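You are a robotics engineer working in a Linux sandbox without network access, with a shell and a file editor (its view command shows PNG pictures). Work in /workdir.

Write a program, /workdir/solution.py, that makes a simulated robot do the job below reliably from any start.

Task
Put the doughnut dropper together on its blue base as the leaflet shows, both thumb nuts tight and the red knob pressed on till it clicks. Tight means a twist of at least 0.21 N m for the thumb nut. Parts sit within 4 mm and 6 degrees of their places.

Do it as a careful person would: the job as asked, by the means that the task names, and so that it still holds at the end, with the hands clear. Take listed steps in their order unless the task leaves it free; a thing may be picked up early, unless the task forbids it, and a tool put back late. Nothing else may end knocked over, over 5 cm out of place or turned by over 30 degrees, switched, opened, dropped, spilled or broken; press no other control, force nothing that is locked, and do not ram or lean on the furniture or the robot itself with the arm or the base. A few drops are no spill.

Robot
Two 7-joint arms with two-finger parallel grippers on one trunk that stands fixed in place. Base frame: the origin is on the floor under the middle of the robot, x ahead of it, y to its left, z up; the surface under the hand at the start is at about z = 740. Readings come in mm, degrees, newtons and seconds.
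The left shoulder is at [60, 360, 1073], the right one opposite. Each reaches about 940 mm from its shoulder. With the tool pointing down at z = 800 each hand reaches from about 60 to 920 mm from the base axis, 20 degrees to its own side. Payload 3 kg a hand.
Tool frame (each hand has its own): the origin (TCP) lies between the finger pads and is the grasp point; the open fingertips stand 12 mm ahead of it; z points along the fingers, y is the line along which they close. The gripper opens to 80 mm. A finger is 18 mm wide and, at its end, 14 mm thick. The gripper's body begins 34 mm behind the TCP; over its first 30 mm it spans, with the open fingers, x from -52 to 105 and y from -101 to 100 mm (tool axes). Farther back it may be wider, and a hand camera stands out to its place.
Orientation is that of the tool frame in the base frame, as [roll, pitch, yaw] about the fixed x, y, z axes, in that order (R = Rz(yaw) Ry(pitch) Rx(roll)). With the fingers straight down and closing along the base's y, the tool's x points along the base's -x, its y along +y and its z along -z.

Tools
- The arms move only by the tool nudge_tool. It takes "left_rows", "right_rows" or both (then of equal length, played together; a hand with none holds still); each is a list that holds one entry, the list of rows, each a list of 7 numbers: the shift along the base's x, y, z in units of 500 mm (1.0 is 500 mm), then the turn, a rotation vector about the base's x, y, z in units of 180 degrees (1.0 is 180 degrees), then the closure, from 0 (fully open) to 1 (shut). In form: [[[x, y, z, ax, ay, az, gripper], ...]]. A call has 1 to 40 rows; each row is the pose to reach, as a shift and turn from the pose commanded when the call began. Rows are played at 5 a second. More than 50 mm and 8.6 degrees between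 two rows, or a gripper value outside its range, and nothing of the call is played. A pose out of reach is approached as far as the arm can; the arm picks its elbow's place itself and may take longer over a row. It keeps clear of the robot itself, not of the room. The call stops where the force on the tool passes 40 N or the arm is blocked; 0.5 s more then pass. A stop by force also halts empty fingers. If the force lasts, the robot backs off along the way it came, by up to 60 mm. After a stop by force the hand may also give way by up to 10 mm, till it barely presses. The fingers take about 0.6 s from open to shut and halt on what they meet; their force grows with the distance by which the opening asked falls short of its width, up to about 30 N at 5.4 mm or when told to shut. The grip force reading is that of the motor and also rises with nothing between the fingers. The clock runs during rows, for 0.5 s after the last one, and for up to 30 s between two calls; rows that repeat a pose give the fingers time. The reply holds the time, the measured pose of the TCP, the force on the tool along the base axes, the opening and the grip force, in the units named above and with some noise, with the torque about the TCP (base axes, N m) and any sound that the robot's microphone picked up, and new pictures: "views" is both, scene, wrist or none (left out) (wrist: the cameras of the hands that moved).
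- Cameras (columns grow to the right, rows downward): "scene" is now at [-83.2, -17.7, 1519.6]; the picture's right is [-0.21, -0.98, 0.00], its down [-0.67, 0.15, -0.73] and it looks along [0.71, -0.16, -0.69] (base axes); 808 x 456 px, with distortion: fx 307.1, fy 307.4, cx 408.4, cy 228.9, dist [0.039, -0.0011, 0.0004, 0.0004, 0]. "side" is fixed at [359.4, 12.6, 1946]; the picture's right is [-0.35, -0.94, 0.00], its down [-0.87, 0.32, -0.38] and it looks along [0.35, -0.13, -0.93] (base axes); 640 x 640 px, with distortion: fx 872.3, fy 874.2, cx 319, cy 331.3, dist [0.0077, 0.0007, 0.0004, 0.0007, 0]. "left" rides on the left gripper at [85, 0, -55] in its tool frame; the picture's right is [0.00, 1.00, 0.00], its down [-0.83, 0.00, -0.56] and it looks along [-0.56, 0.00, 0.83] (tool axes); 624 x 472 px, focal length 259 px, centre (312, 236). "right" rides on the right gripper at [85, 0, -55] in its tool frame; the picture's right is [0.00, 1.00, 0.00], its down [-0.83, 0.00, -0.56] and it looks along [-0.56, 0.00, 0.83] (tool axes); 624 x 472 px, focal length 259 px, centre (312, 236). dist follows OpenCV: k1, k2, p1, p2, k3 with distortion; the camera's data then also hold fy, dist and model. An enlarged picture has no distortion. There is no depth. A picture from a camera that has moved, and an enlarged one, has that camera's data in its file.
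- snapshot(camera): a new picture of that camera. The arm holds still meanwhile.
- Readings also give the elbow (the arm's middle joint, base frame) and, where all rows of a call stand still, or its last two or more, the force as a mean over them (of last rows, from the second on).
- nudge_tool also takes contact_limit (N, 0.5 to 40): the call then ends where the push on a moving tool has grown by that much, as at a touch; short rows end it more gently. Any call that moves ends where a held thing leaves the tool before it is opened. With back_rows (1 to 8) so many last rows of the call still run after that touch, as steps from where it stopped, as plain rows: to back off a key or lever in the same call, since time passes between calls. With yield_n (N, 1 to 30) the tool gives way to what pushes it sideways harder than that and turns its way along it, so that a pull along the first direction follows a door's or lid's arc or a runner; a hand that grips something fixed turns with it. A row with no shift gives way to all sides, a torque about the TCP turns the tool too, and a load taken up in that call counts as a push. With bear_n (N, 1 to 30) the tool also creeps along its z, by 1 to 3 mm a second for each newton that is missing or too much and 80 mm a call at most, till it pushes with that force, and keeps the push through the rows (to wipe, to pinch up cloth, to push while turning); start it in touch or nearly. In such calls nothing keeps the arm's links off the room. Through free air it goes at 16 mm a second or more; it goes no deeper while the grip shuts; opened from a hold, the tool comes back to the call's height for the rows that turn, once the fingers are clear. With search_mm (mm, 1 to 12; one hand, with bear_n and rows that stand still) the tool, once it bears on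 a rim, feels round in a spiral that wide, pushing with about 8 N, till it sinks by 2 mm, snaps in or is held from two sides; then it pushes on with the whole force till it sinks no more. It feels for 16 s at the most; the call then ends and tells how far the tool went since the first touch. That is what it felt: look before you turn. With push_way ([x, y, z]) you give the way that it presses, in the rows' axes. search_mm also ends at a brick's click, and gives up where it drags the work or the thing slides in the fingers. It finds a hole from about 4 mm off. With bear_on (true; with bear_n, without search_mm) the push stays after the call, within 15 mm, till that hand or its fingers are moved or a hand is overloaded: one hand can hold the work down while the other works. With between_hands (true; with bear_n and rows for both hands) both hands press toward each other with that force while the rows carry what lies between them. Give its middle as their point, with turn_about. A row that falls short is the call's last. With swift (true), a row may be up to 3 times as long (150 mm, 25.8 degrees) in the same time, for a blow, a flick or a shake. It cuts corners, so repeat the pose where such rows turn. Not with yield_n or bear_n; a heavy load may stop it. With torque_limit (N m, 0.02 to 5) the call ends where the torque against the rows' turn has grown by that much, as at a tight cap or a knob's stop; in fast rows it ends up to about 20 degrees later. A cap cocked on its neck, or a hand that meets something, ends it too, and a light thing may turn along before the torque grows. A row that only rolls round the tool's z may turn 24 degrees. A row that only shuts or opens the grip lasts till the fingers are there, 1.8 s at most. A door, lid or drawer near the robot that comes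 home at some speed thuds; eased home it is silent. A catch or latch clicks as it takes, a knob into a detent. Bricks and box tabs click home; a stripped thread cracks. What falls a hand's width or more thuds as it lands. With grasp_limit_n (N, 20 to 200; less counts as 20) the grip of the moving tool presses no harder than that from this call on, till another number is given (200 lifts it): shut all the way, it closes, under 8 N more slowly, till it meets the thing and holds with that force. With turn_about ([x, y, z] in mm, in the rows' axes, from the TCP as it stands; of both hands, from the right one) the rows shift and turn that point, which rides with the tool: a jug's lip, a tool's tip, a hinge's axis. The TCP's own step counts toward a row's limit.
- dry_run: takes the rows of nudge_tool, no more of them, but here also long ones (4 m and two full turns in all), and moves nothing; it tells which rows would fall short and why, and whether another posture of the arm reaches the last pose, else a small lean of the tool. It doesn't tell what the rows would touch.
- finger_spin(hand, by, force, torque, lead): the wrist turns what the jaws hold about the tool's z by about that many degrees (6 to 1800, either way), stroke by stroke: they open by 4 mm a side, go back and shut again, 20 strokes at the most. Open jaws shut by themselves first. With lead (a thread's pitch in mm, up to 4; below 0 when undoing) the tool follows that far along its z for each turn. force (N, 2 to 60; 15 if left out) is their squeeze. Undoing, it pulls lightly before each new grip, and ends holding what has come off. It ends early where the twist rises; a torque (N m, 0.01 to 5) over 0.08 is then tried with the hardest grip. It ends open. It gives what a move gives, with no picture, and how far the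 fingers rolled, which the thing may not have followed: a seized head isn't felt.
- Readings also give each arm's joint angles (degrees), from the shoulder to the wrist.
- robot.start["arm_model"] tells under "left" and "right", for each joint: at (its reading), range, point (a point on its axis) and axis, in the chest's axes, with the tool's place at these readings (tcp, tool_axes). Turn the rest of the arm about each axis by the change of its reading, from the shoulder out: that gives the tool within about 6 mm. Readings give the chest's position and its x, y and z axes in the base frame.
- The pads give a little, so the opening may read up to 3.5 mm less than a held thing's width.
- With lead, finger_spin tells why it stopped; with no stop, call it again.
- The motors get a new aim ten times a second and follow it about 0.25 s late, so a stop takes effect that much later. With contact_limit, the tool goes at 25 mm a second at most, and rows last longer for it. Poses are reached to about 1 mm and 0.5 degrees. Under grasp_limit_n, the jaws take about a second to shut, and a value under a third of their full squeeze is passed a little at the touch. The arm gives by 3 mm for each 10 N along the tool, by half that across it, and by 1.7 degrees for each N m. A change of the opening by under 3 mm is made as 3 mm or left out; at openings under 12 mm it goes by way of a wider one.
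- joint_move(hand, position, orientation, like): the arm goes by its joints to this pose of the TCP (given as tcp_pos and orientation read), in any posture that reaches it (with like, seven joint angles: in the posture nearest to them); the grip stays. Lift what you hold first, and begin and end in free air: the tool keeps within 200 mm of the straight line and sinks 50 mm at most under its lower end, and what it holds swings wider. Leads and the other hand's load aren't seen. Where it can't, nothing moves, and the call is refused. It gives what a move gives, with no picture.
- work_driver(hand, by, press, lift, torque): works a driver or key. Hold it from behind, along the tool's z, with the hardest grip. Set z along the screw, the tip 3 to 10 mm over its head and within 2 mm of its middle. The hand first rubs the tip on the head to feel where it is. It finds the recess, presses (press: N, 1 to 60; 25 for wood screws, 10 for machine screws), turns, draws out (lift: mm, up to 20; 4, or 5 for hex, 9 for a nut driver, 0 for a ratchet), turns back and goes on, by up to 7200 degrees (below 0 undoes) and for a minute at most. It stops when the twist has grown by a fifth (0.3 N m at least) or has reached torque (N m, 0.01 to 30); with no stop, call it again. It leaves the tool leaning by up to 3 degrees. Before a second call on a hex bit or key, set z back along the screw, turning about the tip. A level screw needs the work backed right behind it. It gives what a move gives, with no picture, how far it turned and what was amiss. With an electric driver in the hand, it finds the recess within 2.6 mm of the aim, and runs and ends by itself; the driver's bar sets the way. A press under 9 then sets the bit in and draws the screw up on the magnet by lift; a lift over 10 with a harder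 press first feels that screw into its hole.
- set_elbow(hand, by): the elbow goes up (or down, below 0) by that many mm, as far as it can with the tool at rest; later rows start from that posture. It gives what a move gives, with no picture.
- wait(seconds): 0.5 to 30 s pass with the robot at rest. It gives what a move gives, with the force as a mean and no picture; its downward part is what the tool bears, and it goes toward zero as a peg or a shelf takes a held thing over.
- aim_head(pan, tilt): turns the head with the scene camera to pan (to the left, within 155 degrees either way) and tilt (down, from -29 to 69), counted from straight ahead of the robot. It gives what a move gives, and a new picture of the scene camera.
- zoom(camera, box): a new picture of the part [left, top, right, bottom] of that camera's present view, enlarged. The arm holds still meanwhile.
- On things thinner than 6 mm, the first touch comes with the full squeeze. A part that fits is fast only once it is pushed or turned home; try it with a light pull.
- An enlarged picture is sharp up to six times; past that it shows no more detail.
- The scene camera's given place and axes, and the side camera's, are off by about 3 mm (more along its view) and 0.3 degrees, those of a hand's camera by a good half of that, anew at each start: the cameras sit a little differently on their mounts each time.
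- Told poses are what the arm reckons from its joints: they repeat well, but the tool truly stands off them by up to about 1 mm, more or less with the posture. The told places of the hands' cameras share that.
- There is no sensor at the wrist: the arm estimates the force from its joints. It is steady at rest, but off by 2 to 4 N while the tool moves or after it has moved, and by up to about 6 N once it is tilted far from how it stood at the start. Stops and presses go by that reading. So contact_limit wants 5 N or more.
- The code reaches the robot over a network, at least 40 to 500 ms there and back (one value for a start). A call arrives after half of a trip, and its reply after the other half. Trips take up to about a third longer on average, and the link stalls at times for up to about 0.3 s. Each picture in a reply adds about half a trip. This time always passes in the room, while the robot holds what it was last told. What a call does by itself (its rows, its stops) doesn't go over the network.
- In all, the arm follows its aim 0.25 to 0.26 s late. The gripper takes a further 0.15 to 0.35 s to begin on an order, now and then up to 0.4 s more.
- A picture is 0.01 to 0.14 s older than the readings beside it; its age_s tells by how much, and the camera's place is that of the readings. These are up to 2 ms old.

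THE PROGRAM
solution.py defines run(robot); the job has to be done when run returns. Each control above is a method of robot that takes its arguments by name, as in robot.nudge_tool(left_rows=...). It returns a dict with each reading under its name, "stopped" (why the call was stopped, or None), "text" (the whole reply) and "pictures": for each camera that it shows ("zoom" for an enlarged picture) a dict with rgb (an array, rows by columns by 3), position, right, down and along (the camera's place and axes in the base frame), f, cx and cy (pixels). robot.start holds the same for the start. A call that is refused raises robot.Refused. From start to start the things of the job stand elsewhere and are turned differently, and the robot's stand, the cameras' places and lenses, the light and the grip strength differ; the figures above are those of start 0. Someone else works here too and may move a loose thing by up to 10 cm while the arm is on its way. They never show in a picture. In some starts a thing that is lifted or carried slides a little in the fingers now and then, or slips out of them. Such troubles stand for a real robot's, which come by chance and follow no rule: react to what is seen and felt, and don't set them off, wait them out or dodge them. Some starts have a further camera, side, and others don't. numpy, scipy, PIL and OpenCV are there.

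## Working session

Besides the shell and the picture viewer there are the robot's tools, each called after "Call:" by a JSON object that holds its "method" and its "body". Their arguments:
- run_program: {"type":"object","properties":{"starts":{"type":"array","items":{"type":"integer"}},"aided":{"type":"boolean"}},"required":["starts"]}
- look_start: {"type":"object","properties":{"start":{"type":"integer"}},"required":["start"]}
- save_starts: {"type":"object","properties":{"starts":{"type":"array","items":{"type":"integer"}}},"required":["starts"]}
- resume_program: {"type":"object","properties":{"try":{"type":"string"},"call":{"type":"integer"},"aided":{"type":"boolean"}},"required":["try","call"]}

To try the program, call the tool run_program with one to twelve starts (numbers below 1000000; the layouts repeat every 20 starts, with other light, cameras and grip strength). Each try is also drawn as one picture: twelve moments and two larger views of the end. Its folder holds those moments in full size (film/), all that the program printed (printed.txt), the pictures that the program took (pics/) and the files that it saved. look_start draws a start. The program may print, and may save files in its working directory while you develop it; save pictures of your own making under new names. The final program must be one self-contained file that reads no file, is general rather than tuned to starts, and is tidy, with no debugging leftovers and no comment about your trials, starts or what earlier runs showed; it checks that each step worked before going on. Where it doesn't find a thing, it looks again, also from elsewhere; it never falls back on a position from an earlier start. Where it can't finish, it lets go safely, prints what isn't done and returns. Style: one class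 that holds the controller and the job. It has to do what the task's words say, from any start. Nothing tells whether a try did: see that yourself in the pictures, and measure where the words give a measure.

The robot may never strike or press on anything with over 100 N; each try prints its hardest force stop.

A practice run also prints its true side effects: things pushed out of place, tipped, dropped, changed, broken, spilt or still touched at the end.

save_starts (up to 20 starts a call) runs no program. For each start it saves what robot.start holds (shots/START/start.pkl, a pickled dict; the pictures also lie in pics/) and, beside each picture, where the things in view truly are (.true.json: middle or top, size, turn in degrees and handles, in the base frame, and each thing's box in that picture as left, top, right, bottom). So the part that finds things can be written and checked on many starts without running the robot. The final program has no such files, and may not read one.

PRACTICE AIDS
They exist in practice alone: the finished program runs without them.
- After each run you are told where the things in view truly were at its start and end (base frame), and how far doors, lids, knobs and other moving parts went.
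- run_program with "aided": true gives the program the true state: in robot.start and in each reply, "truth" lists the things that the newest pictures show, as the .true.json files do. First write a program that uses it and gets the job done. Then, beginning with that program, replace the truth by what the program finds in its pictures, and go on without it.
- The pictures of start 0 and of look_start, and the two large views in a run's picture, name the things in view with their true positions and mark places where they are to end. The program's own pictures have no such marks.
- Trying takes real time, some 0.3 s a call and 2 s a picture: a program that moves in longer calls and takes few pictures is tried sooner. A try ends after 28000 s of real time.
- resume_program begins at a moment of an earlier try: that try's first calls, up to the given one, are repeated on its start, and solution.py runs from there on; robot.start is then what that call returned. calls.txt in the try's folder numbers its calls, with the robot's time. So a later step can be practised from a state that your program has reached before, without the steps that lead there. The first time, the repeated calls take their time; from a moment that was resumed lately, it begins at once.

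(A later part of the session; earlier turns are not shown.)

View /workdir/tmp/a.png

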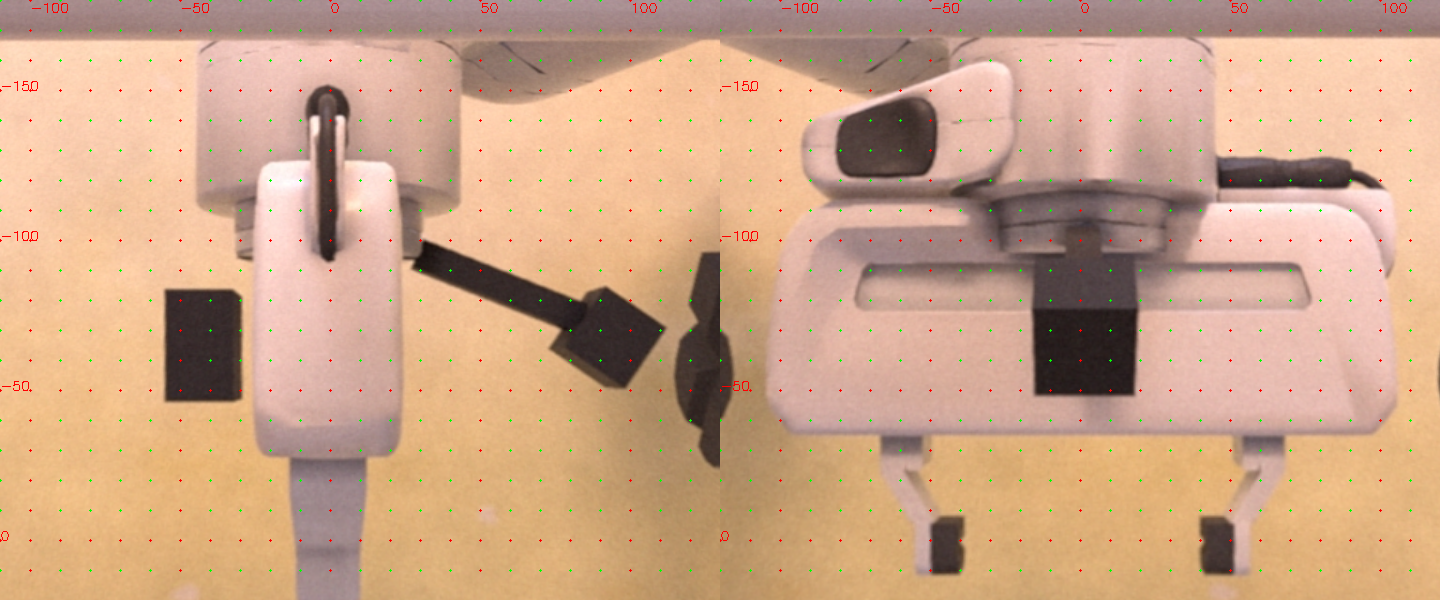

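```bash
cd /workdir && cat src/a_geometry.py src/b_kit.py
```

```text
"""Puts the doughnut dropper together on its blue base, as the leaflet shows.

Every part has a small solid model. Its outline is matched against the pictures, first by a search
and then by a fit, on the board as well as between the fingers. Grips and paths are chosen against
a height map of what has been seen. Lengths are in mm, angles in degrees, poses are 4 x 4 matrices.
"""
import re
from contextlib import suppress
from functools import cache, partial
from types import SimpleNamespace as Record

import cv2
import numpy as np
from scipy.spatial.transform import Rotation


# ---------------------------------------------------------------------------------------- poses

def shift(x=0.0, y=0.0, z=0.0):
    pose = np.eye(4)
    pose[:3, 3] = x, y, z
    return pose


def turn(x=0.0, y=0.0, z=0.0):
    """The turn by a rotation vector."""
    pose = np.eye(4)
    pose[:3, :3] = Rotation.from_rotvec([x, y, z], degrees=True).as_matrix()
    return pose


def turned(pose, vector, pivot):
    """The pose after a turn by a rotation vector about a point."""
    return shift(*pivot) @ turn(*vector) @ shift(*-np.asarray(pivot)) @ pose


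def turn_between(start, end):
    return Rotation.from_matrix(end[:3, :3] @ start[:3, :3].T).as_rotvec(degrees=True)


def carry(pose, points):
    """Points of a frame in the frame's parent; pose may also be a stack of poses."""
    points = np.asarray(points, float)
    if points.ndim == 1:
        return pose[..., :3, :3] @ points + pose[..., :3, 3]
    return points @ np.swapaxes(pose[..., :3, :3], -1, -2) + pose[..., None, :3, 3]


def length(vector):
    return np.linalg.norm(vector, axis=-1)


def tilt(pose):
    return np.degrees(np.arccos(np.clip(pose[..., 2, 2], -1, 1)))


def spaced(start, end, gap):
    """Evenly spread points between two ends."""
    start, end = np.asarray(start, float), np.asarray(end, float)
    count = max(1, int(round(length(end - start) / gap)))
    return start + (end - start) * (np.arange(count)[:, None] + 0.5) / count


def lattice(*axes):
    return np.stack(np.meshgrid(*axes, indexing="ij"), -1).reshape(-1, len(axes))


def spread(span, step):
    """Steps from -span to span that include zero."""
    count = int(span / step + 1e-6)
    return np.arange(-count, count + 1) * float(step)


def box_around(points, margin):
    return lattice(*zip(points.min(0) - margin, points.max(0) + margin))


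def without(items, item):
    return [other for other in items if other is not item]


def some(points, count):
    return points[np.random.default_rng(0).permutation(len(points))[:count]]


# --------------------------------------------------------------------------------------- solids
# A solid has depth(points), positive inside it; edges(eye, gap), the points and directions of the
# lines that it may show to an eye; and skin(gap), points all over its surface.

def lathe(profile, y=0.0):
    """A turned solid. The profile lists its (radius, height) corners anticlockwise."""
    corners = np.array(profile, float)
    sides = np.roll(corners, -1, 0) - corners
    normals = sides[:, ::-1] * [1, -1] / length(sides)[:, None]
    axis = np.array([0, y, 0.0])
    cell, low = 0.2, np.array([0, corners[:, 1].min() - 3])
    columns, rows = ((corners.max(0) + 3 - low) / cell).astype(int)
    mask = np.zeros((rows, columns), np.uint8)
    cv2.fillPoly(mask, [np.round((corners - low) / cell).astype(np.int32)], 1)
    table = cell * (cv2.distanceTransform(mask, cv2.DIST_L2, 3) - cv2.distanceTransform(1 - mask, cv2.DIST_L2, 3))

    def ring(radius, height, angles):
        return axis + np.stack(np.broadcast_arrays(radius * np.cos(angles), radius * np.sin(angles), height), -1)

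    def around(radius, gap):
        return np.linspace(0, 2 * np.pi, max(12, int(2 * np.pi * radius / gap)), endpoint=False)

    def depth(points):
        column = np.hypot(points[..., 0], points[..., 1] - y) / cell + 0.5
        row = (points[..., 2] - low[1]) / cell + 0.5
        return table[np.clip(row, 0, rows - 1).astype(int), np.minimum(column, columns - 1).astype(int)]

    def edges(eye, gap):
        eye = eye - axis
        distance, bearing = np.hypot(*eye[:2]) + 1e-6, np.arctan2(eye[1], eye[0])
        lines = []
        for corner, side, normal, before in zip(corners, sides, normals, np.roll(normals, 1, 0)):
            if corner[0] > 0:
                angles = around(corner[0], gap)
                sight = np.c_[distance * np.cos(angles - bearing), np.full(len(angles), eye[2])] - corner
                facing = (sight @ normal > 0).astype(int) + (sight @ before > 0)
                angles = angles[(facing == 1) | ((facing == 2) & (normal @ before < 0.87))]
                lines.append((ring(*corner, angles), ring(1, 0, angles + np.pi / 2) - axis))
            if normal[0] > 0.1:
                cosine = (normal @ corner - normal[1] * eye[2]) / (normal[0] * distance)
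                if abs(cosine) < 1:
                    along = spaced(corner, corner + side, gap)
                    for angle in bearing + np.arccos(cosine) * np.array([-1, 1]):
                        way = (ring(*side, angle) - axis) / length(side)
                        lines.append((ring(*along.T, angle), np.tile(way, (len(along), 1))))
        return lines

    def skin(gap):
        places = np.vstack([corners] + [spaced(c, c + s, gap) for c, s in zip(corners, sides)])
        return np.vstack([ring(r, z, around(r, gap)) for r, z in places if r > 0])

    return Record(depth=depth, edges=edges, skin=skin)


def block(xs, ys, zs, rounded=False):
    """A box between these limits. Rounded edges show only against the background."""
    low, high = np.sort(np.array([xs, ys, zs], float)).T
    middle, half = (low + high) / 2, (high - low) / 2

    def depth(points):
        return (half - abs(points - middle)).min(-1)

    def edges(eye, gap):
        lines = []
        for way in np.eye(3):
            for signs in lattice([-1, 1], [-1, 1]):
                signs = np.insert(signs, way.argmax(), 0)
                if 0 < (signs * (eye - middle) > half).sum() < 3 - rounded:
                    points = spaced(middle + half * (signs - way), middle + half * (signs + way), gap)
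                    lines.append((points, np.tile(way, (len(points), 1))))
        return lines

    def skin(gap):
        points = lattice(*[np.linspace(a, b, int(np.ceil((b - a) / gap)) + 1) for a, b in zip(low, high)])
        return points[depth(points) < 1e-6]

    return Record(depth=depth, edges=edges, skin=skin)


def tube(outer, inner, low, high):
    return lathe([(inner, low), (outer, low), (outer, high), (inner, high)])


def wires(ends):
    """Bare straight edges, each given by its two ends."""
    def edges(_eye, gap):
        lines = [(spaced(a, b, gap), np.subtract(b, a) / length(np.subtract(b, a))) for a, b in ends]
        return [(points, np.tile(way, (len(points), 1))) for points, way in lines]

    return Record(depth=lambda points: np.full(points.shape[:-1], -9.0), edges=edges,
                  skin=lambda gap: np.vstack([spaced(a, b, gap) for a, b in ends]))


def model(*solids, gap=1.5, **traits):
    """Solids joined into one shape, with its middle and the radius of the ball that holds it."""
    skin = np.vstack([solid.skin(gap) for solid in solids])
    middle = (skin.min(0) + skin.max(0)) / 2
    return Record(solids=solids, skin=skin, dots=some(skin, 600), middle=middle, radius=length(skin - middle).max(),
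                  **traits)


def thing(shape, pose, riders=()):
    """A shape at a pose. Its riders are things whose poses count from its own."""
    return Record(shape=shape, pose=pose, riders=list(riders))


def moved(item, pose):
    return thing(item.shape, pose, item.riders)


def pieces(items):
    """The things and their riders, each at its pose in the room."""
    return [piece for item in items
            for piece in [item] + [thing(rider.shape, item.pose @ rider.pose) for rider in item.riders]]


def middle_of(item):
    return carry(item.pose, item.shape.middle)


# ----------------------------------------------------------------------------------------- hand

DOWN = turn(y=180)
UP = np.array([0, 0, 1.0])
HANDS = ("right", "left")
CAMERA_MOUNT = shift(85, 0, -55) @ turn(y=-34.2) @ turn(z=90)
BODY = model(block((-52, 35), (-101, 101), (-110, -34)), block((35, 105), (-32, 32), (-100, -34)), gap=10)


@cache
def fingers(opening):
    """The two fingers in the tool's frame."""
    solids = []
    for side in (-1, 1):
        solids.append(block((-9, 9), side * (opening / 2 + np.array([0, 14.5])), (-7, 12)))
        solids.append(block((-10.5, 10.5), side * (opening / 2 + np.array([6, 26])), (-36, -7)))
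    return model(*solids, gap=5)


def pad_edges(opening):
    """The edges of the dark finger pads that a hand's own camera sees sharply."""
    corners = [((8.6, 1, 9.25), (8.6, 8, 9.25)), ((8.6, 9.63, 7.9), (8.6, 9.63, -4.1)),
               ((6, 8.6, -5.6), (-8, 8.4, -5.6)), ((-9.4, 1, -5.33), (-9.4, 7.5, -5.33))]
    return model(wires([(np.array(ends) + [0, opening / 2, 0]) * [1, side, 1] for ends in corners for side in (-1, 1)]))


def grips_across(width, spots, bearings=(0,)):
    """Grips across a part's axis. A spot tells how high the pads pinch it, how far ahead of the TCP, and the cost."""
    return [Record(pose=shift(z=height) @ turn(z=bearing) @ DOWN @ turn(y=pitch) @ shift(z=-ahead),
                   width=width, opening=min(width + 18, 80), cost=cost + abs(pitch) / 100)
            for height, ahead, cost in spots for bearing in bearings for pitch in spread(130, 10)]


def grips_on_wall(radius, height, slope, width):
    """Grips with one finger inside a vessel's wall and one outside."""
    return [Record(pose=shift(0, radius, height) @ turn(x=-slope) @ turn(z=bearing) @ DOWN @ turn(y=pitch) @ shift(z=-4),
                   width=width, opening=width + 20, cost=abs(pitch) / 60)
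            for bearing in (0, 180) for pitch in spread(60, 10)]


# ------------------------------------------------------------------------------------------ kit
# A part's frame has its origin in the middle of the foot and z up; long parts lie along y.

def kind(name, colour, solids, tilts=(0,), grips=(), is_round=True, reversible=False, holder=()):
    """A kind of part. It can rest at each of the tilts; a reversible one works either way up."""
    shape = model(*solids, name=name, colour=colour, tilts=tilts, grips=grips, is_round=is_round,
                  reversible=reversible, holder=holder and model(*holder))
    spins = [turn(z=angle) for angle in range(0, 360, 15 if is_round else 180)]
    flips = [np.eye(4)] + [turned(np.eye(4), (0, 180, 0), shape.middle)] * reversible
    shape.symmetries = np.array([flip @ spin for flip in flips for spin in spins])
    return shape


def peg(height):
    return [lathe([(0, 0), (3.5, 0), (3.5, height), (0, height)])]


TABLE_HEIGHT = 740
BOARD_THICKNESS = 12
PLATE_TOP = 15.4
POST_TOP = 111
POSTS = (-80, 80)
REST_HEIGHT = 14

BOARD = kind("board", "wood", [block((-160, 160), (-360, 360), (-BOARD_THICKNESS, 0), rounded=True)], is_round=False)
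BASE = kind("base", "blue",
            [block((-54.4, 54.4), (-104.6, 104.6), (3, 13.3), rounded=True), tube(42, 38.9, PLATE_TOP, 19.9)]
            + [lathe([(0, PLATE_TOP), (4, PLATE_TOP), (4, POST_TOP - 2.5), (3, POST_TOP), (0, POST_TOP)], y) for y in POSTS],
            is_round=False)
PAN = kind("drip pan", "pale", [lathe([(0, 0), (35.8, 0), (43.1, 23.8), (40, 23.8), (33, 2.6), (0, 2.6)])],
           tilts=(0, 180), grips=grips_on_wall(39.5, 17.5, 17, 3))
SPACER = kind("spacer tube", "black", [tube(11, 4.5, 0, 70)], tilts=(0, 90),
              grips=grips_across(22, [(61, 5, 0), (52, 5, 0.3), (35, 5, 0.6)]), reversible=True, holder=peg(20))
BRIDGE = kind("bridge plate", "pale",
              [tube(35, 25.5, 0, 8)] + [block((-14, 14), (side * 28, side * 95), (0, 8)) for side in (-1, 1)],
              grips=grips_across(70, [(4, 3, 0), (6, 7.5, 0.5)], bearings=(90,)), is_round=False, reversible=True,
              holder=[block((-22, 22), (y - 4, y + 4), (-REST_HEIGHT, 0)) for y in (-60, 60)])
NUT = kind("thumb nut", "gold", [lathe([(4.3, 0), (9.2, 0), (9.2, 4.8), (14, 4.8), (14, 16), (4.3, 16)])],
           tilts=(0, 46, 90, 180), grips=grips_across(28, [(10, 5, 0), (10, 7.5, 0.4)]), holder=peg(10))
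SLEEVE = kind("forming sleeve", "pale",
              [lathe([(18, 0), (25, 0), (25, 32.3), (29.5, 32.3), (29.5, 43.2), (23.1, 43.2), (21.9, 41.3),
                      (21.9, 30.1), (18, 30.1)])],
              tilts=(0, 82, 180), grips=grips_across(59, [(38, 7.5, 0)]) + grips_across(50, [(12, 4, 1)]))
HOPPER = kind("batter hopper", "pale",
              [lathe([(18, 0), (21, 0), (21, 12), (27, 12), (27, 20), (55, 66), (55, 87), (51, 87), (51, 67), (18, 13)])],
              tilts=(0, 63, 180), grips=grips_on_wall(53, 77, 0, 4), holder=[tube(29, 22, 0, 8)])
PLUNGER = kind("plunger", "pale",
               [lathe([(0, 0), (17.5, 0), (17.5, 8), (4, 8), (4, 20), (17.5, 20), (17.5, 28), (4, 28), (4, 124), (0, 124)]),
                lathe([(0, 124), (7.1, 124), (7.1, 159.3), (9.5, 159.3), (9.5, 163.3), (4, 163.3), (4, 174.6), (0, 174.6)]),
                block((-7.4, 7.4), (-63, 63), (119.2, 124.2))]
               + [block((-7.4, 7.4), (side * 57, side * 63), (110, 119.2)) for side in (-1, 1)],
               tilts=(0, 93), grips=grips_across(19, [(161.3, 0, 0), (161.3, 5, 0.5)], bearings=range(0, 180, 30)),
               is_round=False, holder=[tube(25, 18.5, 0, 30)])
KNOB = kind("knob", "red", [lathe([(0, 12), (4, 12), (4, 0), (9, 0), (16, 12), (16, 22), (9, 28), (0, 28)])],
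            tilts=(0, 60, 90, 140, 180), grips=grips_across(32, [(17, 2, 0), (19, 6, 0.4)]), holder=peg(10))


def seat(shape, height, entry, slack, y=0, host=None):
    """A part's place on the base. Its foot comes to the height, and begins to engage at the entry. It may
    be let go up to slack above its place. It sits in the host, or else on the base itself."""
    return Record(shape=shape, height=height, entry=entry, slack=slack, y=y, host=host)


NUT_SEATED = 93
THREAD_PITCH = 1.25
NUT_TURNING = Record(pose=shift(z=17.5) @ DOWN, opening=46)
KNOB_PRESSING = Record(pose=shift(z=44) @ DOWN, opening=0)
LEAFLET = [seat(PAN, PLATE_TOP, 20, 2),
           *[seat(SPACER, PLATE_TOP, POST_TOP, 50, y) for y in POSTS],
           seat(BRIDGE, 85, POST_TOP, 12),
           *[seat(NUT, 100, POST_TOP, 4, y) for y in POSTS],
           seat(SLEEVE, 60.6, 93, 22, host=BRIDGE),
           seat(HOPPER, 91.7, 104, 5, host=SLEEVE),
           seat(PLUNGER, 59.3, 110, 4, host=HOPPER),
           seat(KNOB, 222.6, 234, 3, host=PLUNGER)]
```

```bash
cd /workdir && cat src/c_vision.py src/d_arm.py
```

```text
# --------------------------------------------------------------------------------------- vision
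# A view is a picture with its camera's pose (x right, y down, z along the view) and the things
# that moved with the camera and block a part of it: the fingers and what they hold.

def camera_pose(picture):
    pose = shift(*picture["position"])
    pose[:3, :3] = np.transpose([picture["right"], picture["down"], picture["along"]])
    return pose


def make_view(picture, camera, blockers=()):
    rgb = picture["rgb"].astype(np.float32)
    tone = cv2.GaussianBlur(np.sqrt(255 * rgb), (0, 0), 0.8)
    across, down = (cv2.Sobel(tone, cv2.CV_32F, *order) / 8 for order in ((1, 0), (0, 1)))
    tensor = [(a * b).sum(2) for a, b in ((across, across), (across, down), (down, down))]
    grain = max(0.6, float(np.sqrt(np.median(tensor[0] + tensor[2]))))
    return Record(rgb=rgb, tone=tone, tensor=tensor, grain=grain, maps={}, unexplained=np.ones_like(tensor[0]),
                  camera=camera, blockers=list(blockers), f=picture["f"],
                  centre=np.array([picture["cx"], picture["cy"]]), size=np.array(rgb.shape[1::-1]))


def in_camera(view, points):
    return (points - view.camera[:3, 3]) @ view.camera[:3, :3]


def project(view, points):
    local = in_camera(view, points)
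    return view.f * local[..., :2] / np.maximum(local[..., 2:], 1) + view.centre


def pixel_size(view, point):
    return max(in_camera(view, point)[2], 30) / view.f


def sample(image, pixels):
    return cv2.remap(image, (pixels - 0.5).astype(np.float32), None, cv2.INTER_LINEAR, borderMode=cv2.BORDER_REPLICATE)


def in_picture(view, points, margin=-4):
    pixels = project(view, points)
    return ((pixels > -margin) & (pixels < view.size + margin)).all(-1)


def hidden(points, eye, items):
    """Which of the points the things hide from the eye."""
    result = np.zeros(len(points), bool)
    ranges = length(eye - points)
    rays = (eye - points) / ranges[:, None]
    for item in pieces(items):
        offset = middle_of(item) - points
        nearest = (offset * rays).sum(1)
        chord = np.sqrt(np.maximum(item.shape.radius ** 2 - length(offset) ** 2 + nearest ** 2, 0))
        start, end = np.maximum(nearest - chord, 0.8), np.minimum(nearest + chord, ranges)
        index = np.flatnonzero((end > start) & ~result)
        if len(index):
            steps = np.linspace(start[index], end[index], int(np.clip(item.shape.radius, 10, 90)), axis=1)
            inverse = np.linalg.inv(item.pose)
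            probes = carry(inverse, points[index])[:, None] + steps[..., None] * (rays[index] @ inverse[:3, :3].T)[:, None]
            for solid in item.shape.solids:
                result[index] |= (solid.depth(probes) > 0.3).any(1)
    return result


def outline(item, view, others=(), count=400, margin=-4):
    """Points in the room on those edges of the thing that the view should show, and the edges' directions."""
    eye = view.camera[:3, 3]
    gap = 2 * pixel_size(view, middle_of(item))
    points, ways = [], []
    for piece in pieces([item]):
        for solid in piece.shape.solids:
            line, way = (np.vstack(column) for column in zip(*solid.edges(carry(np.linalg.inv(piece.pose), eye), gap)))
            keep = in_picture(view, carry(piece.pose, line), margin)
            for other in piece.shape.solids:
                if other is not solid:
                    keep &= other.depth(line) < -0.4
            points.append(carry(piece.pose, line[keep]))
            ways.append(way[keep] @ piece.pose[:3, :3].T)
    stride = 1 + sum(map(len, points)) // count
    points, ways = np.vstack(points)[::stride], np.vstack(ways)[::stride]
    keep = ~hidden(points, eye, [item, *others])
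    return points[keep], ways[keep]


def image_normals(view, points, ways):
    tangents = project(view, points + 0.1 * ways) - project(view, points)
    return tangents[:, ::-1] * [-1, 1] / (length(tangents)[:, None] + 1e-9)


def edge_maps(view, slack):
    """For eight directions, one map under the other: is there a sharp edge within slack pixels?"""
    slack = int(np.clip(round(slack), 0, 12))
    if slack not in view.maps:
        xx, xy, yy = view.tensor
        strength = [np.sqrt(np.maximum(xx * np.cos(a) ** 2 + xy * np.sin(2 * a) + yy * np.sin(a) ** 2, 0))
                    for a in np.arange(8, dtype=np.float32) * np.float32(np.pi / 8)]
        disc = cv2.getStructuringElement(cv2.MORPH_ELLIPSE, (2 * slack + 1,) * 2)
        maps = []
        for k in range(8):
            edge = np.maximum(strength[k] - 1.5 * strength[k - 4] - view.grain, 0) / (strength[k] + 3 * view.grain)
            edge = cv2.GaussianBlur(cv2.dilate(edge * view.unexplained, disc), (0, 0), 0.3 + slack / 3)
            maps.append(edge - 0.6 * cv2.blur(edge, (8 * slack + 15,) * 2))
        view.maps[slack] = np.vstack(maps).astype(np.float32)
    return view.maps[slack]


def colour_map(view, colour):
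    """How well each pixel has the colour, from 0 to 1."""
    if colour not in view.maps:
        red, green, blue = np.moveaxis(np.log(cv2.GaussianBlur(view.rgb, (0, 0), 1.2) + 6), 2, 0)
        likeness = {"blue": (blue - red) / 0.2,
                    "red": (red - green - 0.55) / 0.25,
                    "gold": np.minimum(green - blue - 0.55, 0.75 - red + green) / 0.2,
                    "black": (np.median(red) - red - 0.6) / 0.4,
                    "wood": (red - blue - 0.4) / 0.15,
                    "pale": np.minimum(0.62 - red + blue, 0.2 + red - blue) / 0.2}[colour]
        view.maps[colour] = np.clip(likeness, 0, 1).astype(np.float32)
    return view.maps[colour]


def look_up(image, view, points, shifts, layers=0):
    """The image's values at the points after each of the shifts, and which of them lie in the picture."""
    local, steps = np.float32(in_camera(view, points).T), np.float32(shifts @ view.camera[:3, :3]).T
    x, y, z = (step[:, None] + place for step, place in zip(steps, local))
    scale = np.float32(view.f) / np.maximum(z, 1)
    (left, top), (width, height) = np.float32(view.centre - 0.5), view.size.tolist()
    x, y = x * scale + left, y * scale + top
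    inside = (x > 1) & (x < width - 2) & (y > 1) & (y < height - 2)
    return cv2.remap(image, x, y + np.float32(layers * height), cv2.INTER_LINEAR) * inside, inside.sum(1)


def colour_share(item, view, shifts):
    """How much of the thing has its own colour after each of the shifts."""
    values, counts = look_up(colour_map(view, item.shape.colour), view, carry(item.pose, item.shape.dots[:40]), shifts)
    return values.sum(1) / np.maximum(counts, 20)


def match(item, view, shifts, step, others=()):
    """How well the thing's outline lies on edges after each of the shifts, which are step apart."""
    pixel = pixel_size(view, middle_of(item))
    points, ways = outline(item, view, others, count=180, margin=abs(shifts).max() / pixel)
    if len(points) < 10:
        return np.zeros(len(shifts))
    normals = image_normals(view, points, ways)
    directions = np.round(np.arctan2(normals[:, 1], normals[:, 0]) * 8 / np.pi) % 8
    values, counts = look_up(edge_maps(view, 0.5 * step / pixel), view, points, shifts, directions)
    return values.sum(1) / np.maximum(counts, 0.6 * counts.max() + 1)


def edge_offsets(view, pixels, normals, reach):
    """How far along its normal the edge near each pixel lies, and how clear it is, from 0 to 1."""
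    steps = spread(reach + 1.5, 0.5)
    line = pixels[:, None] + normals[:, None] * steps[:, None]
    sideways = normals[:, None, ::-1] * [-1.5, 1.5]
    profile = sum(sample(view.tone, line + k * sideways) for k in (-1, 0, 1)) / 3
    slope = length(profile[:, 2:] - profile[:, :-2])
    before, here, after = slope[:, :-2], slope[:, 1:-1], slope[:, 2:]
    clarity = np.clip((here / view.grain - 1.5) / 3, 0, 1) * (here >= before) * (here >= after)
    clarity = clarity * sample(view.unexplained, line[:, 2:-2])
    steps = steps[2:-2]
    best = np.arange(len(pixels)), np.argmax(clarity * np.sqrt(here) * np.exp(-1.5 * (steps / reach) ** 2), 1)
    bend = np.minimum(before[best] - 2 * here[best] + after[best], -1e-6)
    return steps[best[1]] + np.clip(0.25 * (before[best] - after[best]) / bend, -0.5, 0.5), clarity[best]


def fit(item, views, others, freedom, reach=1.5, axes=np.eye(3), pivot=None):
    """Moves the thing's outline onto the edges of the views, which lie up to reach mm from it.

    freedom tells how far it may plausibly shift along the axes and turn about them at the pivot.
    Returns the pose and its support: the share of the visible outline that lies on an edge then."""
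    pivot = middle_of(item) if pivot is None else pivot
    change, pose = np.zeros(6), item.pose
    for share in (1, 0.6, 0.35, 0.2, 0):
        seen, hits = [], []
        for view in views:
            points, ways = outline(moved(item, pose), view, [*others, *view.blockers])
            if len(points) >= 12:
                pixels, normals = project(view, points), image_normals(view, points, ways)
                pixel = pixel_size(view, points.mean(0))
                near = max(1.0, 0.5 / pixel)
                span = max(2 * near, share * reach / pixel)
                offsets, clarity = edge_offsets(view, pixels, normals, span)
                targets = pixels + normals * offsets[:, None]
                seen.append((view, carry(np.linalg.inv(pose), points), targets, normals, clarity, span / 3))
                hits.extend(clarity * (abs(offsets) < near))
        if not seen:
            return item.pose, 0.0
        for _ in range(4 if share else 0):
            matrix = np.diag(1 / np.maximum(freedom, 1e-3) ** 2)
            pull = -matrix @ change
            for view, own_points, targets, normals, clarity, scale in seen:
                points = carry(pose, own_points)
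                local = in_camera(view, points)
                misses = ((targets - project(view, points)) * normals).sum(1)
                slopes = np.c_[normals, -(normals * local[:, :2]).sum(1) / local[:, 2]] * view.f / local[:, 2:]
                slopes = slopes @ view.camera[:3, :3].T
                rows = np.c_[slopes @ axes, np.radians(np.cross(points - pivot, slopes)) @ axes]
                weights = clarity / (scale ** 2 + misses ** 2) / 10
                matrix = matrix + rows.T @ (rows * weights[:, None])
                pull = pull + rows.T @ (weights * misses)
            change = change + np.linalg.solve(matrix, pull)
            pose = shift(*axes @ change[:3]) @ turned(item.pose, axes @ change[3:], pivot)
    in_the_open = sum(len(outline(moved(item, pose), view, view.blockers)[0]) for view in views)
    return pose, float(sum(hits) / max(len(hits), in_the_open / 2))


def best_fit(item, poses, views, others, freedom, **options):
    """The best of the fits that begin at each of the poses."""
    fits = [fit(moved(item, pose), views, others, freedom, **options) for pose in poses]
    return max(fits, key=lambda result: result[1], default=(item.pose, 0.0))


def ranked(scored):
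    return [entry for _, entry in sorted(scored, key=lambda pair: -pair[0])]


def track(item, views, others, shifts, step, turns=((0, 0, 0),), pivot=None):
    """Poses near that of a thing, the likeliest first: each of the turns with its best shift."""
    pivot, turns = middle_of(item) if pivot is None else pivot, np.array(turns, float)
    shift_costs, turn_costs = (0.03 * length(changes) / (length(changes).max() + 1) for changes in (shifts, turns))
    found = []
    for vector, cost in zip(turns, turn_costs):
        trial = moved(item, turned(item.pose, vector, pivot))
        scores = np.mean([match(trial, view, shifts, step, [*others, *view.blockers]) for view in views], 0) - shift_costs
        found.append((scores.max() - cost, shift(*shifts[scores.argmax()]) @ trial.pose))
    return ranked(found)


def explain(view, items, others):
    """The view without the edges that these things account for."""
    unexplained = view.unexplained.copy()
    for item in items:
        rest = without(others, item)
        pose, support = fit(item, [view], rest, [1.5] * 3 + [0.3] * 3, reach=3)
        points = outline(moved(item, pose) if support > 0.3 else item, view, [*rest, *view.blockers], count=4000)[0]
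        width = int(2.5 + 0.6 / pixel_size(view, middle_of(item)))
        for pixel in project(view, points).astype(int).tolist():
            cv2.circle(unexplained, pixel, width, 0, -1)
    return Record(**{**vars(view), "maps": {}, "unexplained": unexplained})


def resting_poses(shape, tilts, gap=8):
    """The ways in which a part rests on a level surface at these tilts, with its middle over the origin.

    From one heading to the next, its ends move by about gap mm."""
    poses = []
    for angle in tilts:
        lying = turn(y=angle) @ shift(*-shape.middle)
        lying = shift(z=-carry(lying, shape.skin)[:, 2].min()) @ lying
        arc = 360 if angle % 180 and not shape.reversible else 180
        count = 1 if shape.is_round and not angle % 180 else int(np.radians(arc) * max(shape.radius, 30) / gap) + 1
        poses += [turn(z=heading) @ lying for heading in (np.arange(count) - count // 2) * arc / count]
    return poses


def search(item, view, places, step, poses):
    """The likeliest poses of a thing that rests in one of the given ways at one of the places."""
    if not len(places):
        return []
    found = []
    tile = 0.2 * length(places.mean(0) - view.camera[:3, 3])
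    tiles = np.unique(np.floor(places[:, :2] / tile), axis=0, return_inverse=True)[1].ravel()
    for index in range(tiles.max() + 1):
        centre = places[tiles == index].mean(0)
        shifts = places[tiles == index] - centre
        for pose in poses:
            trial = moved(item, shift(*centre) @ pose)
            colours = colour_share(trial, view, shifts)
            likely = np.flatnonzero(colours > 0.15)
            if len(likely):
                scores = match(trial, view, shifts[likely], step) + 0.15 * np.minimum(colours[likely], 0.7)
                found.append((scores.max(), shift(*shifts[likely[scores.argmax()]]) @ trial.pose))
    return ranked(found)


# ------------------------------------------------------------------------------------------ arm

SWIVEL = -15   # the third joint's angle at work, which keeps the elbow in and off walls beside the robot


def arm_model(start, hand):
    """An arm's joints in the room's frame."""
    told = start["arm_model"][hand]
    chest = shift(*start["chest position"])
    chest[:3, :3] = np.transpose(start["chest axes"])
    tool = shift(*told["tcp"])
    tool[:3, :3] = Rotation.from_matrix(np.transpose(told["tool_axes"])).as_matrix()
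    axes = np.array(told["axis"]) @ chest[:3, :3].T
    return Record(at=np.array(told["at"]), limits=np.array(told["range"]), points=carry(chest, told["point"]),
                  axes=axes / length(axes)[:, None], tool=chest @ tool)


def forward(arm, joints):
    """The tool's poses, and the joints' points and axes, for rows of joint angles."""
    frames = np.tile(np.eye(4), (len(joints), 1, 1))
    points, axes = [], []
    for point, axis, angles in zip(arm.points, arm.axes, np.radians(joints - arm.at).T):
        points.append(carry(frames, point))
        axes.append(frames[:, :3, :3] @ axis)
        hinge = np.tile(np.eye(4), (len(joints), 1, 1))
        hinge[:, :3, :3] = Rotation.from_rotvec(angles[:, None] * axis).as_matrix()
        hinge[:, :3, 3] = point - hinge[:, :3, :3] @ point
        frames = frames @ hinge
    return frames @ arm.tool, np.stack(points, 1), np.stack(axes, 1)


def posture(arm, goals, swivel=SWIVEL):
    """Elbow-up postures for tool poses: the joint angles, how far each falls short, how awkward it is,
    and points along the middle of the arm."""
    low, high = arm.limits[:, 0] + 14.0, arm.limits[:, 1] - 14.0
    low[2:6], high[2], high[4] = (swivel, 42, -115, 15), swivel, 115
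    reach = goals[:, :3, 3] - arm.points[0]
    bearing = np.degrees(np.arctan2(reach[:, 1], reach[:, 0]))
    joints = np.tile([0, 30, 0, 90, 0, 60, 0.0], (len(goals), 1))
    joints[:, 0] = bearing
    joints[:, 6] = bearing - np.degrees(np.arctan2(goals[:, 1, 1], goals[:, 0, 1])) + 90
    joints[:, [0, 6]] *= np.sign(arm.axes[0, 2])
    middle = (low[6] + high[6]) / 2
    step = np.zeros_like(joints)
    for _ in range(25):
        joints = joints + np.degrees(step * np.minimum(1, 0.4 / (abs(step).max(1, keepdims=True) + 1e-9)))
        joints[:, 6] = (joints[:, 6] - middle + 180) % 360 + middle - 180
        joints[:, :6] = np.clip(joints[:, :6], low[:6], high[:6])
        tools, points, axes = forward(arm, joints)
        twist = Rotation.from_matrix(goals[:, :3, :3] @ tools[:, :3, :3].transpose(0, 2, 1)).as_rotvec()
        error = np.c_[goals[:, :3, 3] - tools[:, :3, 3], 400 * twist]
        slopes = np.concatenate([np.cross(axes, tools[:, None, :3, 3] - points), 400 * axes], 2)
        urge = (slopes @ error[..., None])[..., 0]
        slopes[:, :6][(((joints <= low) & (urge <= 0)) | ((joints >= high) & (urge >= 0)))[:, :6]] = 0
        step = np.linalg.solve(slopes @ slopes.transpose(0, 2, 1) + 200 * np.eye(7), slopes @ error[..., None])[..., 0]
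    spare = np.minimum(joints - low, high - joints)[:, 3:]
    strain = (np.maximum(1 - spare / 25, 0) ** 2).sum(1) + abs(joints[:, 6] - middle / 2) / 600
    strain[spare[:, 3] < 0] = np.inf
    wrist, elbow = points[:, 4], points[:, 3]
    line = [carry(goals, (0, 0, -back)) for back in (140, 180, 220)] + list(np.linspace(wrist, elbow, 8))
    return Record(joints=joints, short=length(error), strain=strain, line=np.stack(line, 1))


def within_reach(arm, goals):
    """The poses, each drawn toward the shoulder as far as it needs to be reached."""
    goals = goals.copy()
    for _ in range(4):
        short = posture(arm, goals).short
        if short.max() < 1:
            break
        inward = (arm.points[0] - goals[:, :3, 3]) * [1, 1, 0]
        goals[:, :3, 3] += inward * (np.where(short < 1, 0, 1.2 * short + 1) / length(inward))[:, None]
    return goals


# ------------------------------------------------------------------------------------ clearance

MAP_CORNER, MAP_SIZE = np.array([200, -800]), np.array([1000, 1600])


def height_map(items, board, table):
    """The highest point over each square millimetre."""
    top = np.full(MAP_SIZE, table, np.float32)
    if board is not None:
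        corners = carry(board.pose, board.shape.dots)[:, :2] - MAP_CORNER
        cv2.fillConvexPoly(top, cv2.convexHull(corners[:, ::-1].astype(np.int32)), float(board.pose[2, 3]))
    for item in pieces(items):
        points = carry(item.pose, item.shape.skin)
        np.maximum.at(top, map_cells(points), points[:, 2].astype(np.float32))
    return {0: top}


def map_cells(points):
    cells = np.clip(points[..., :2] - MAP_CORNER, 0, MAP_SIZE - 1).astype(int)
    return cells[..., 0], cells[..., 1]


def lift_needed(terrain, points, margin):
    """How far each set of points must rise to be above everything within margin mm of it sideways."""
    if margin not in terrain:
        form = cv2.MORPH_ELLIPSE if margin < 15 else cv2.MORPH_RECT
        terrain[margin] = cv2.dilate(terrain[0], cv2.getStructuringElement(form, (2 * margin + 1,) * 2))
    return (terrain[margin][map_cells(points)] - points[..., 2]).max(-1)
```

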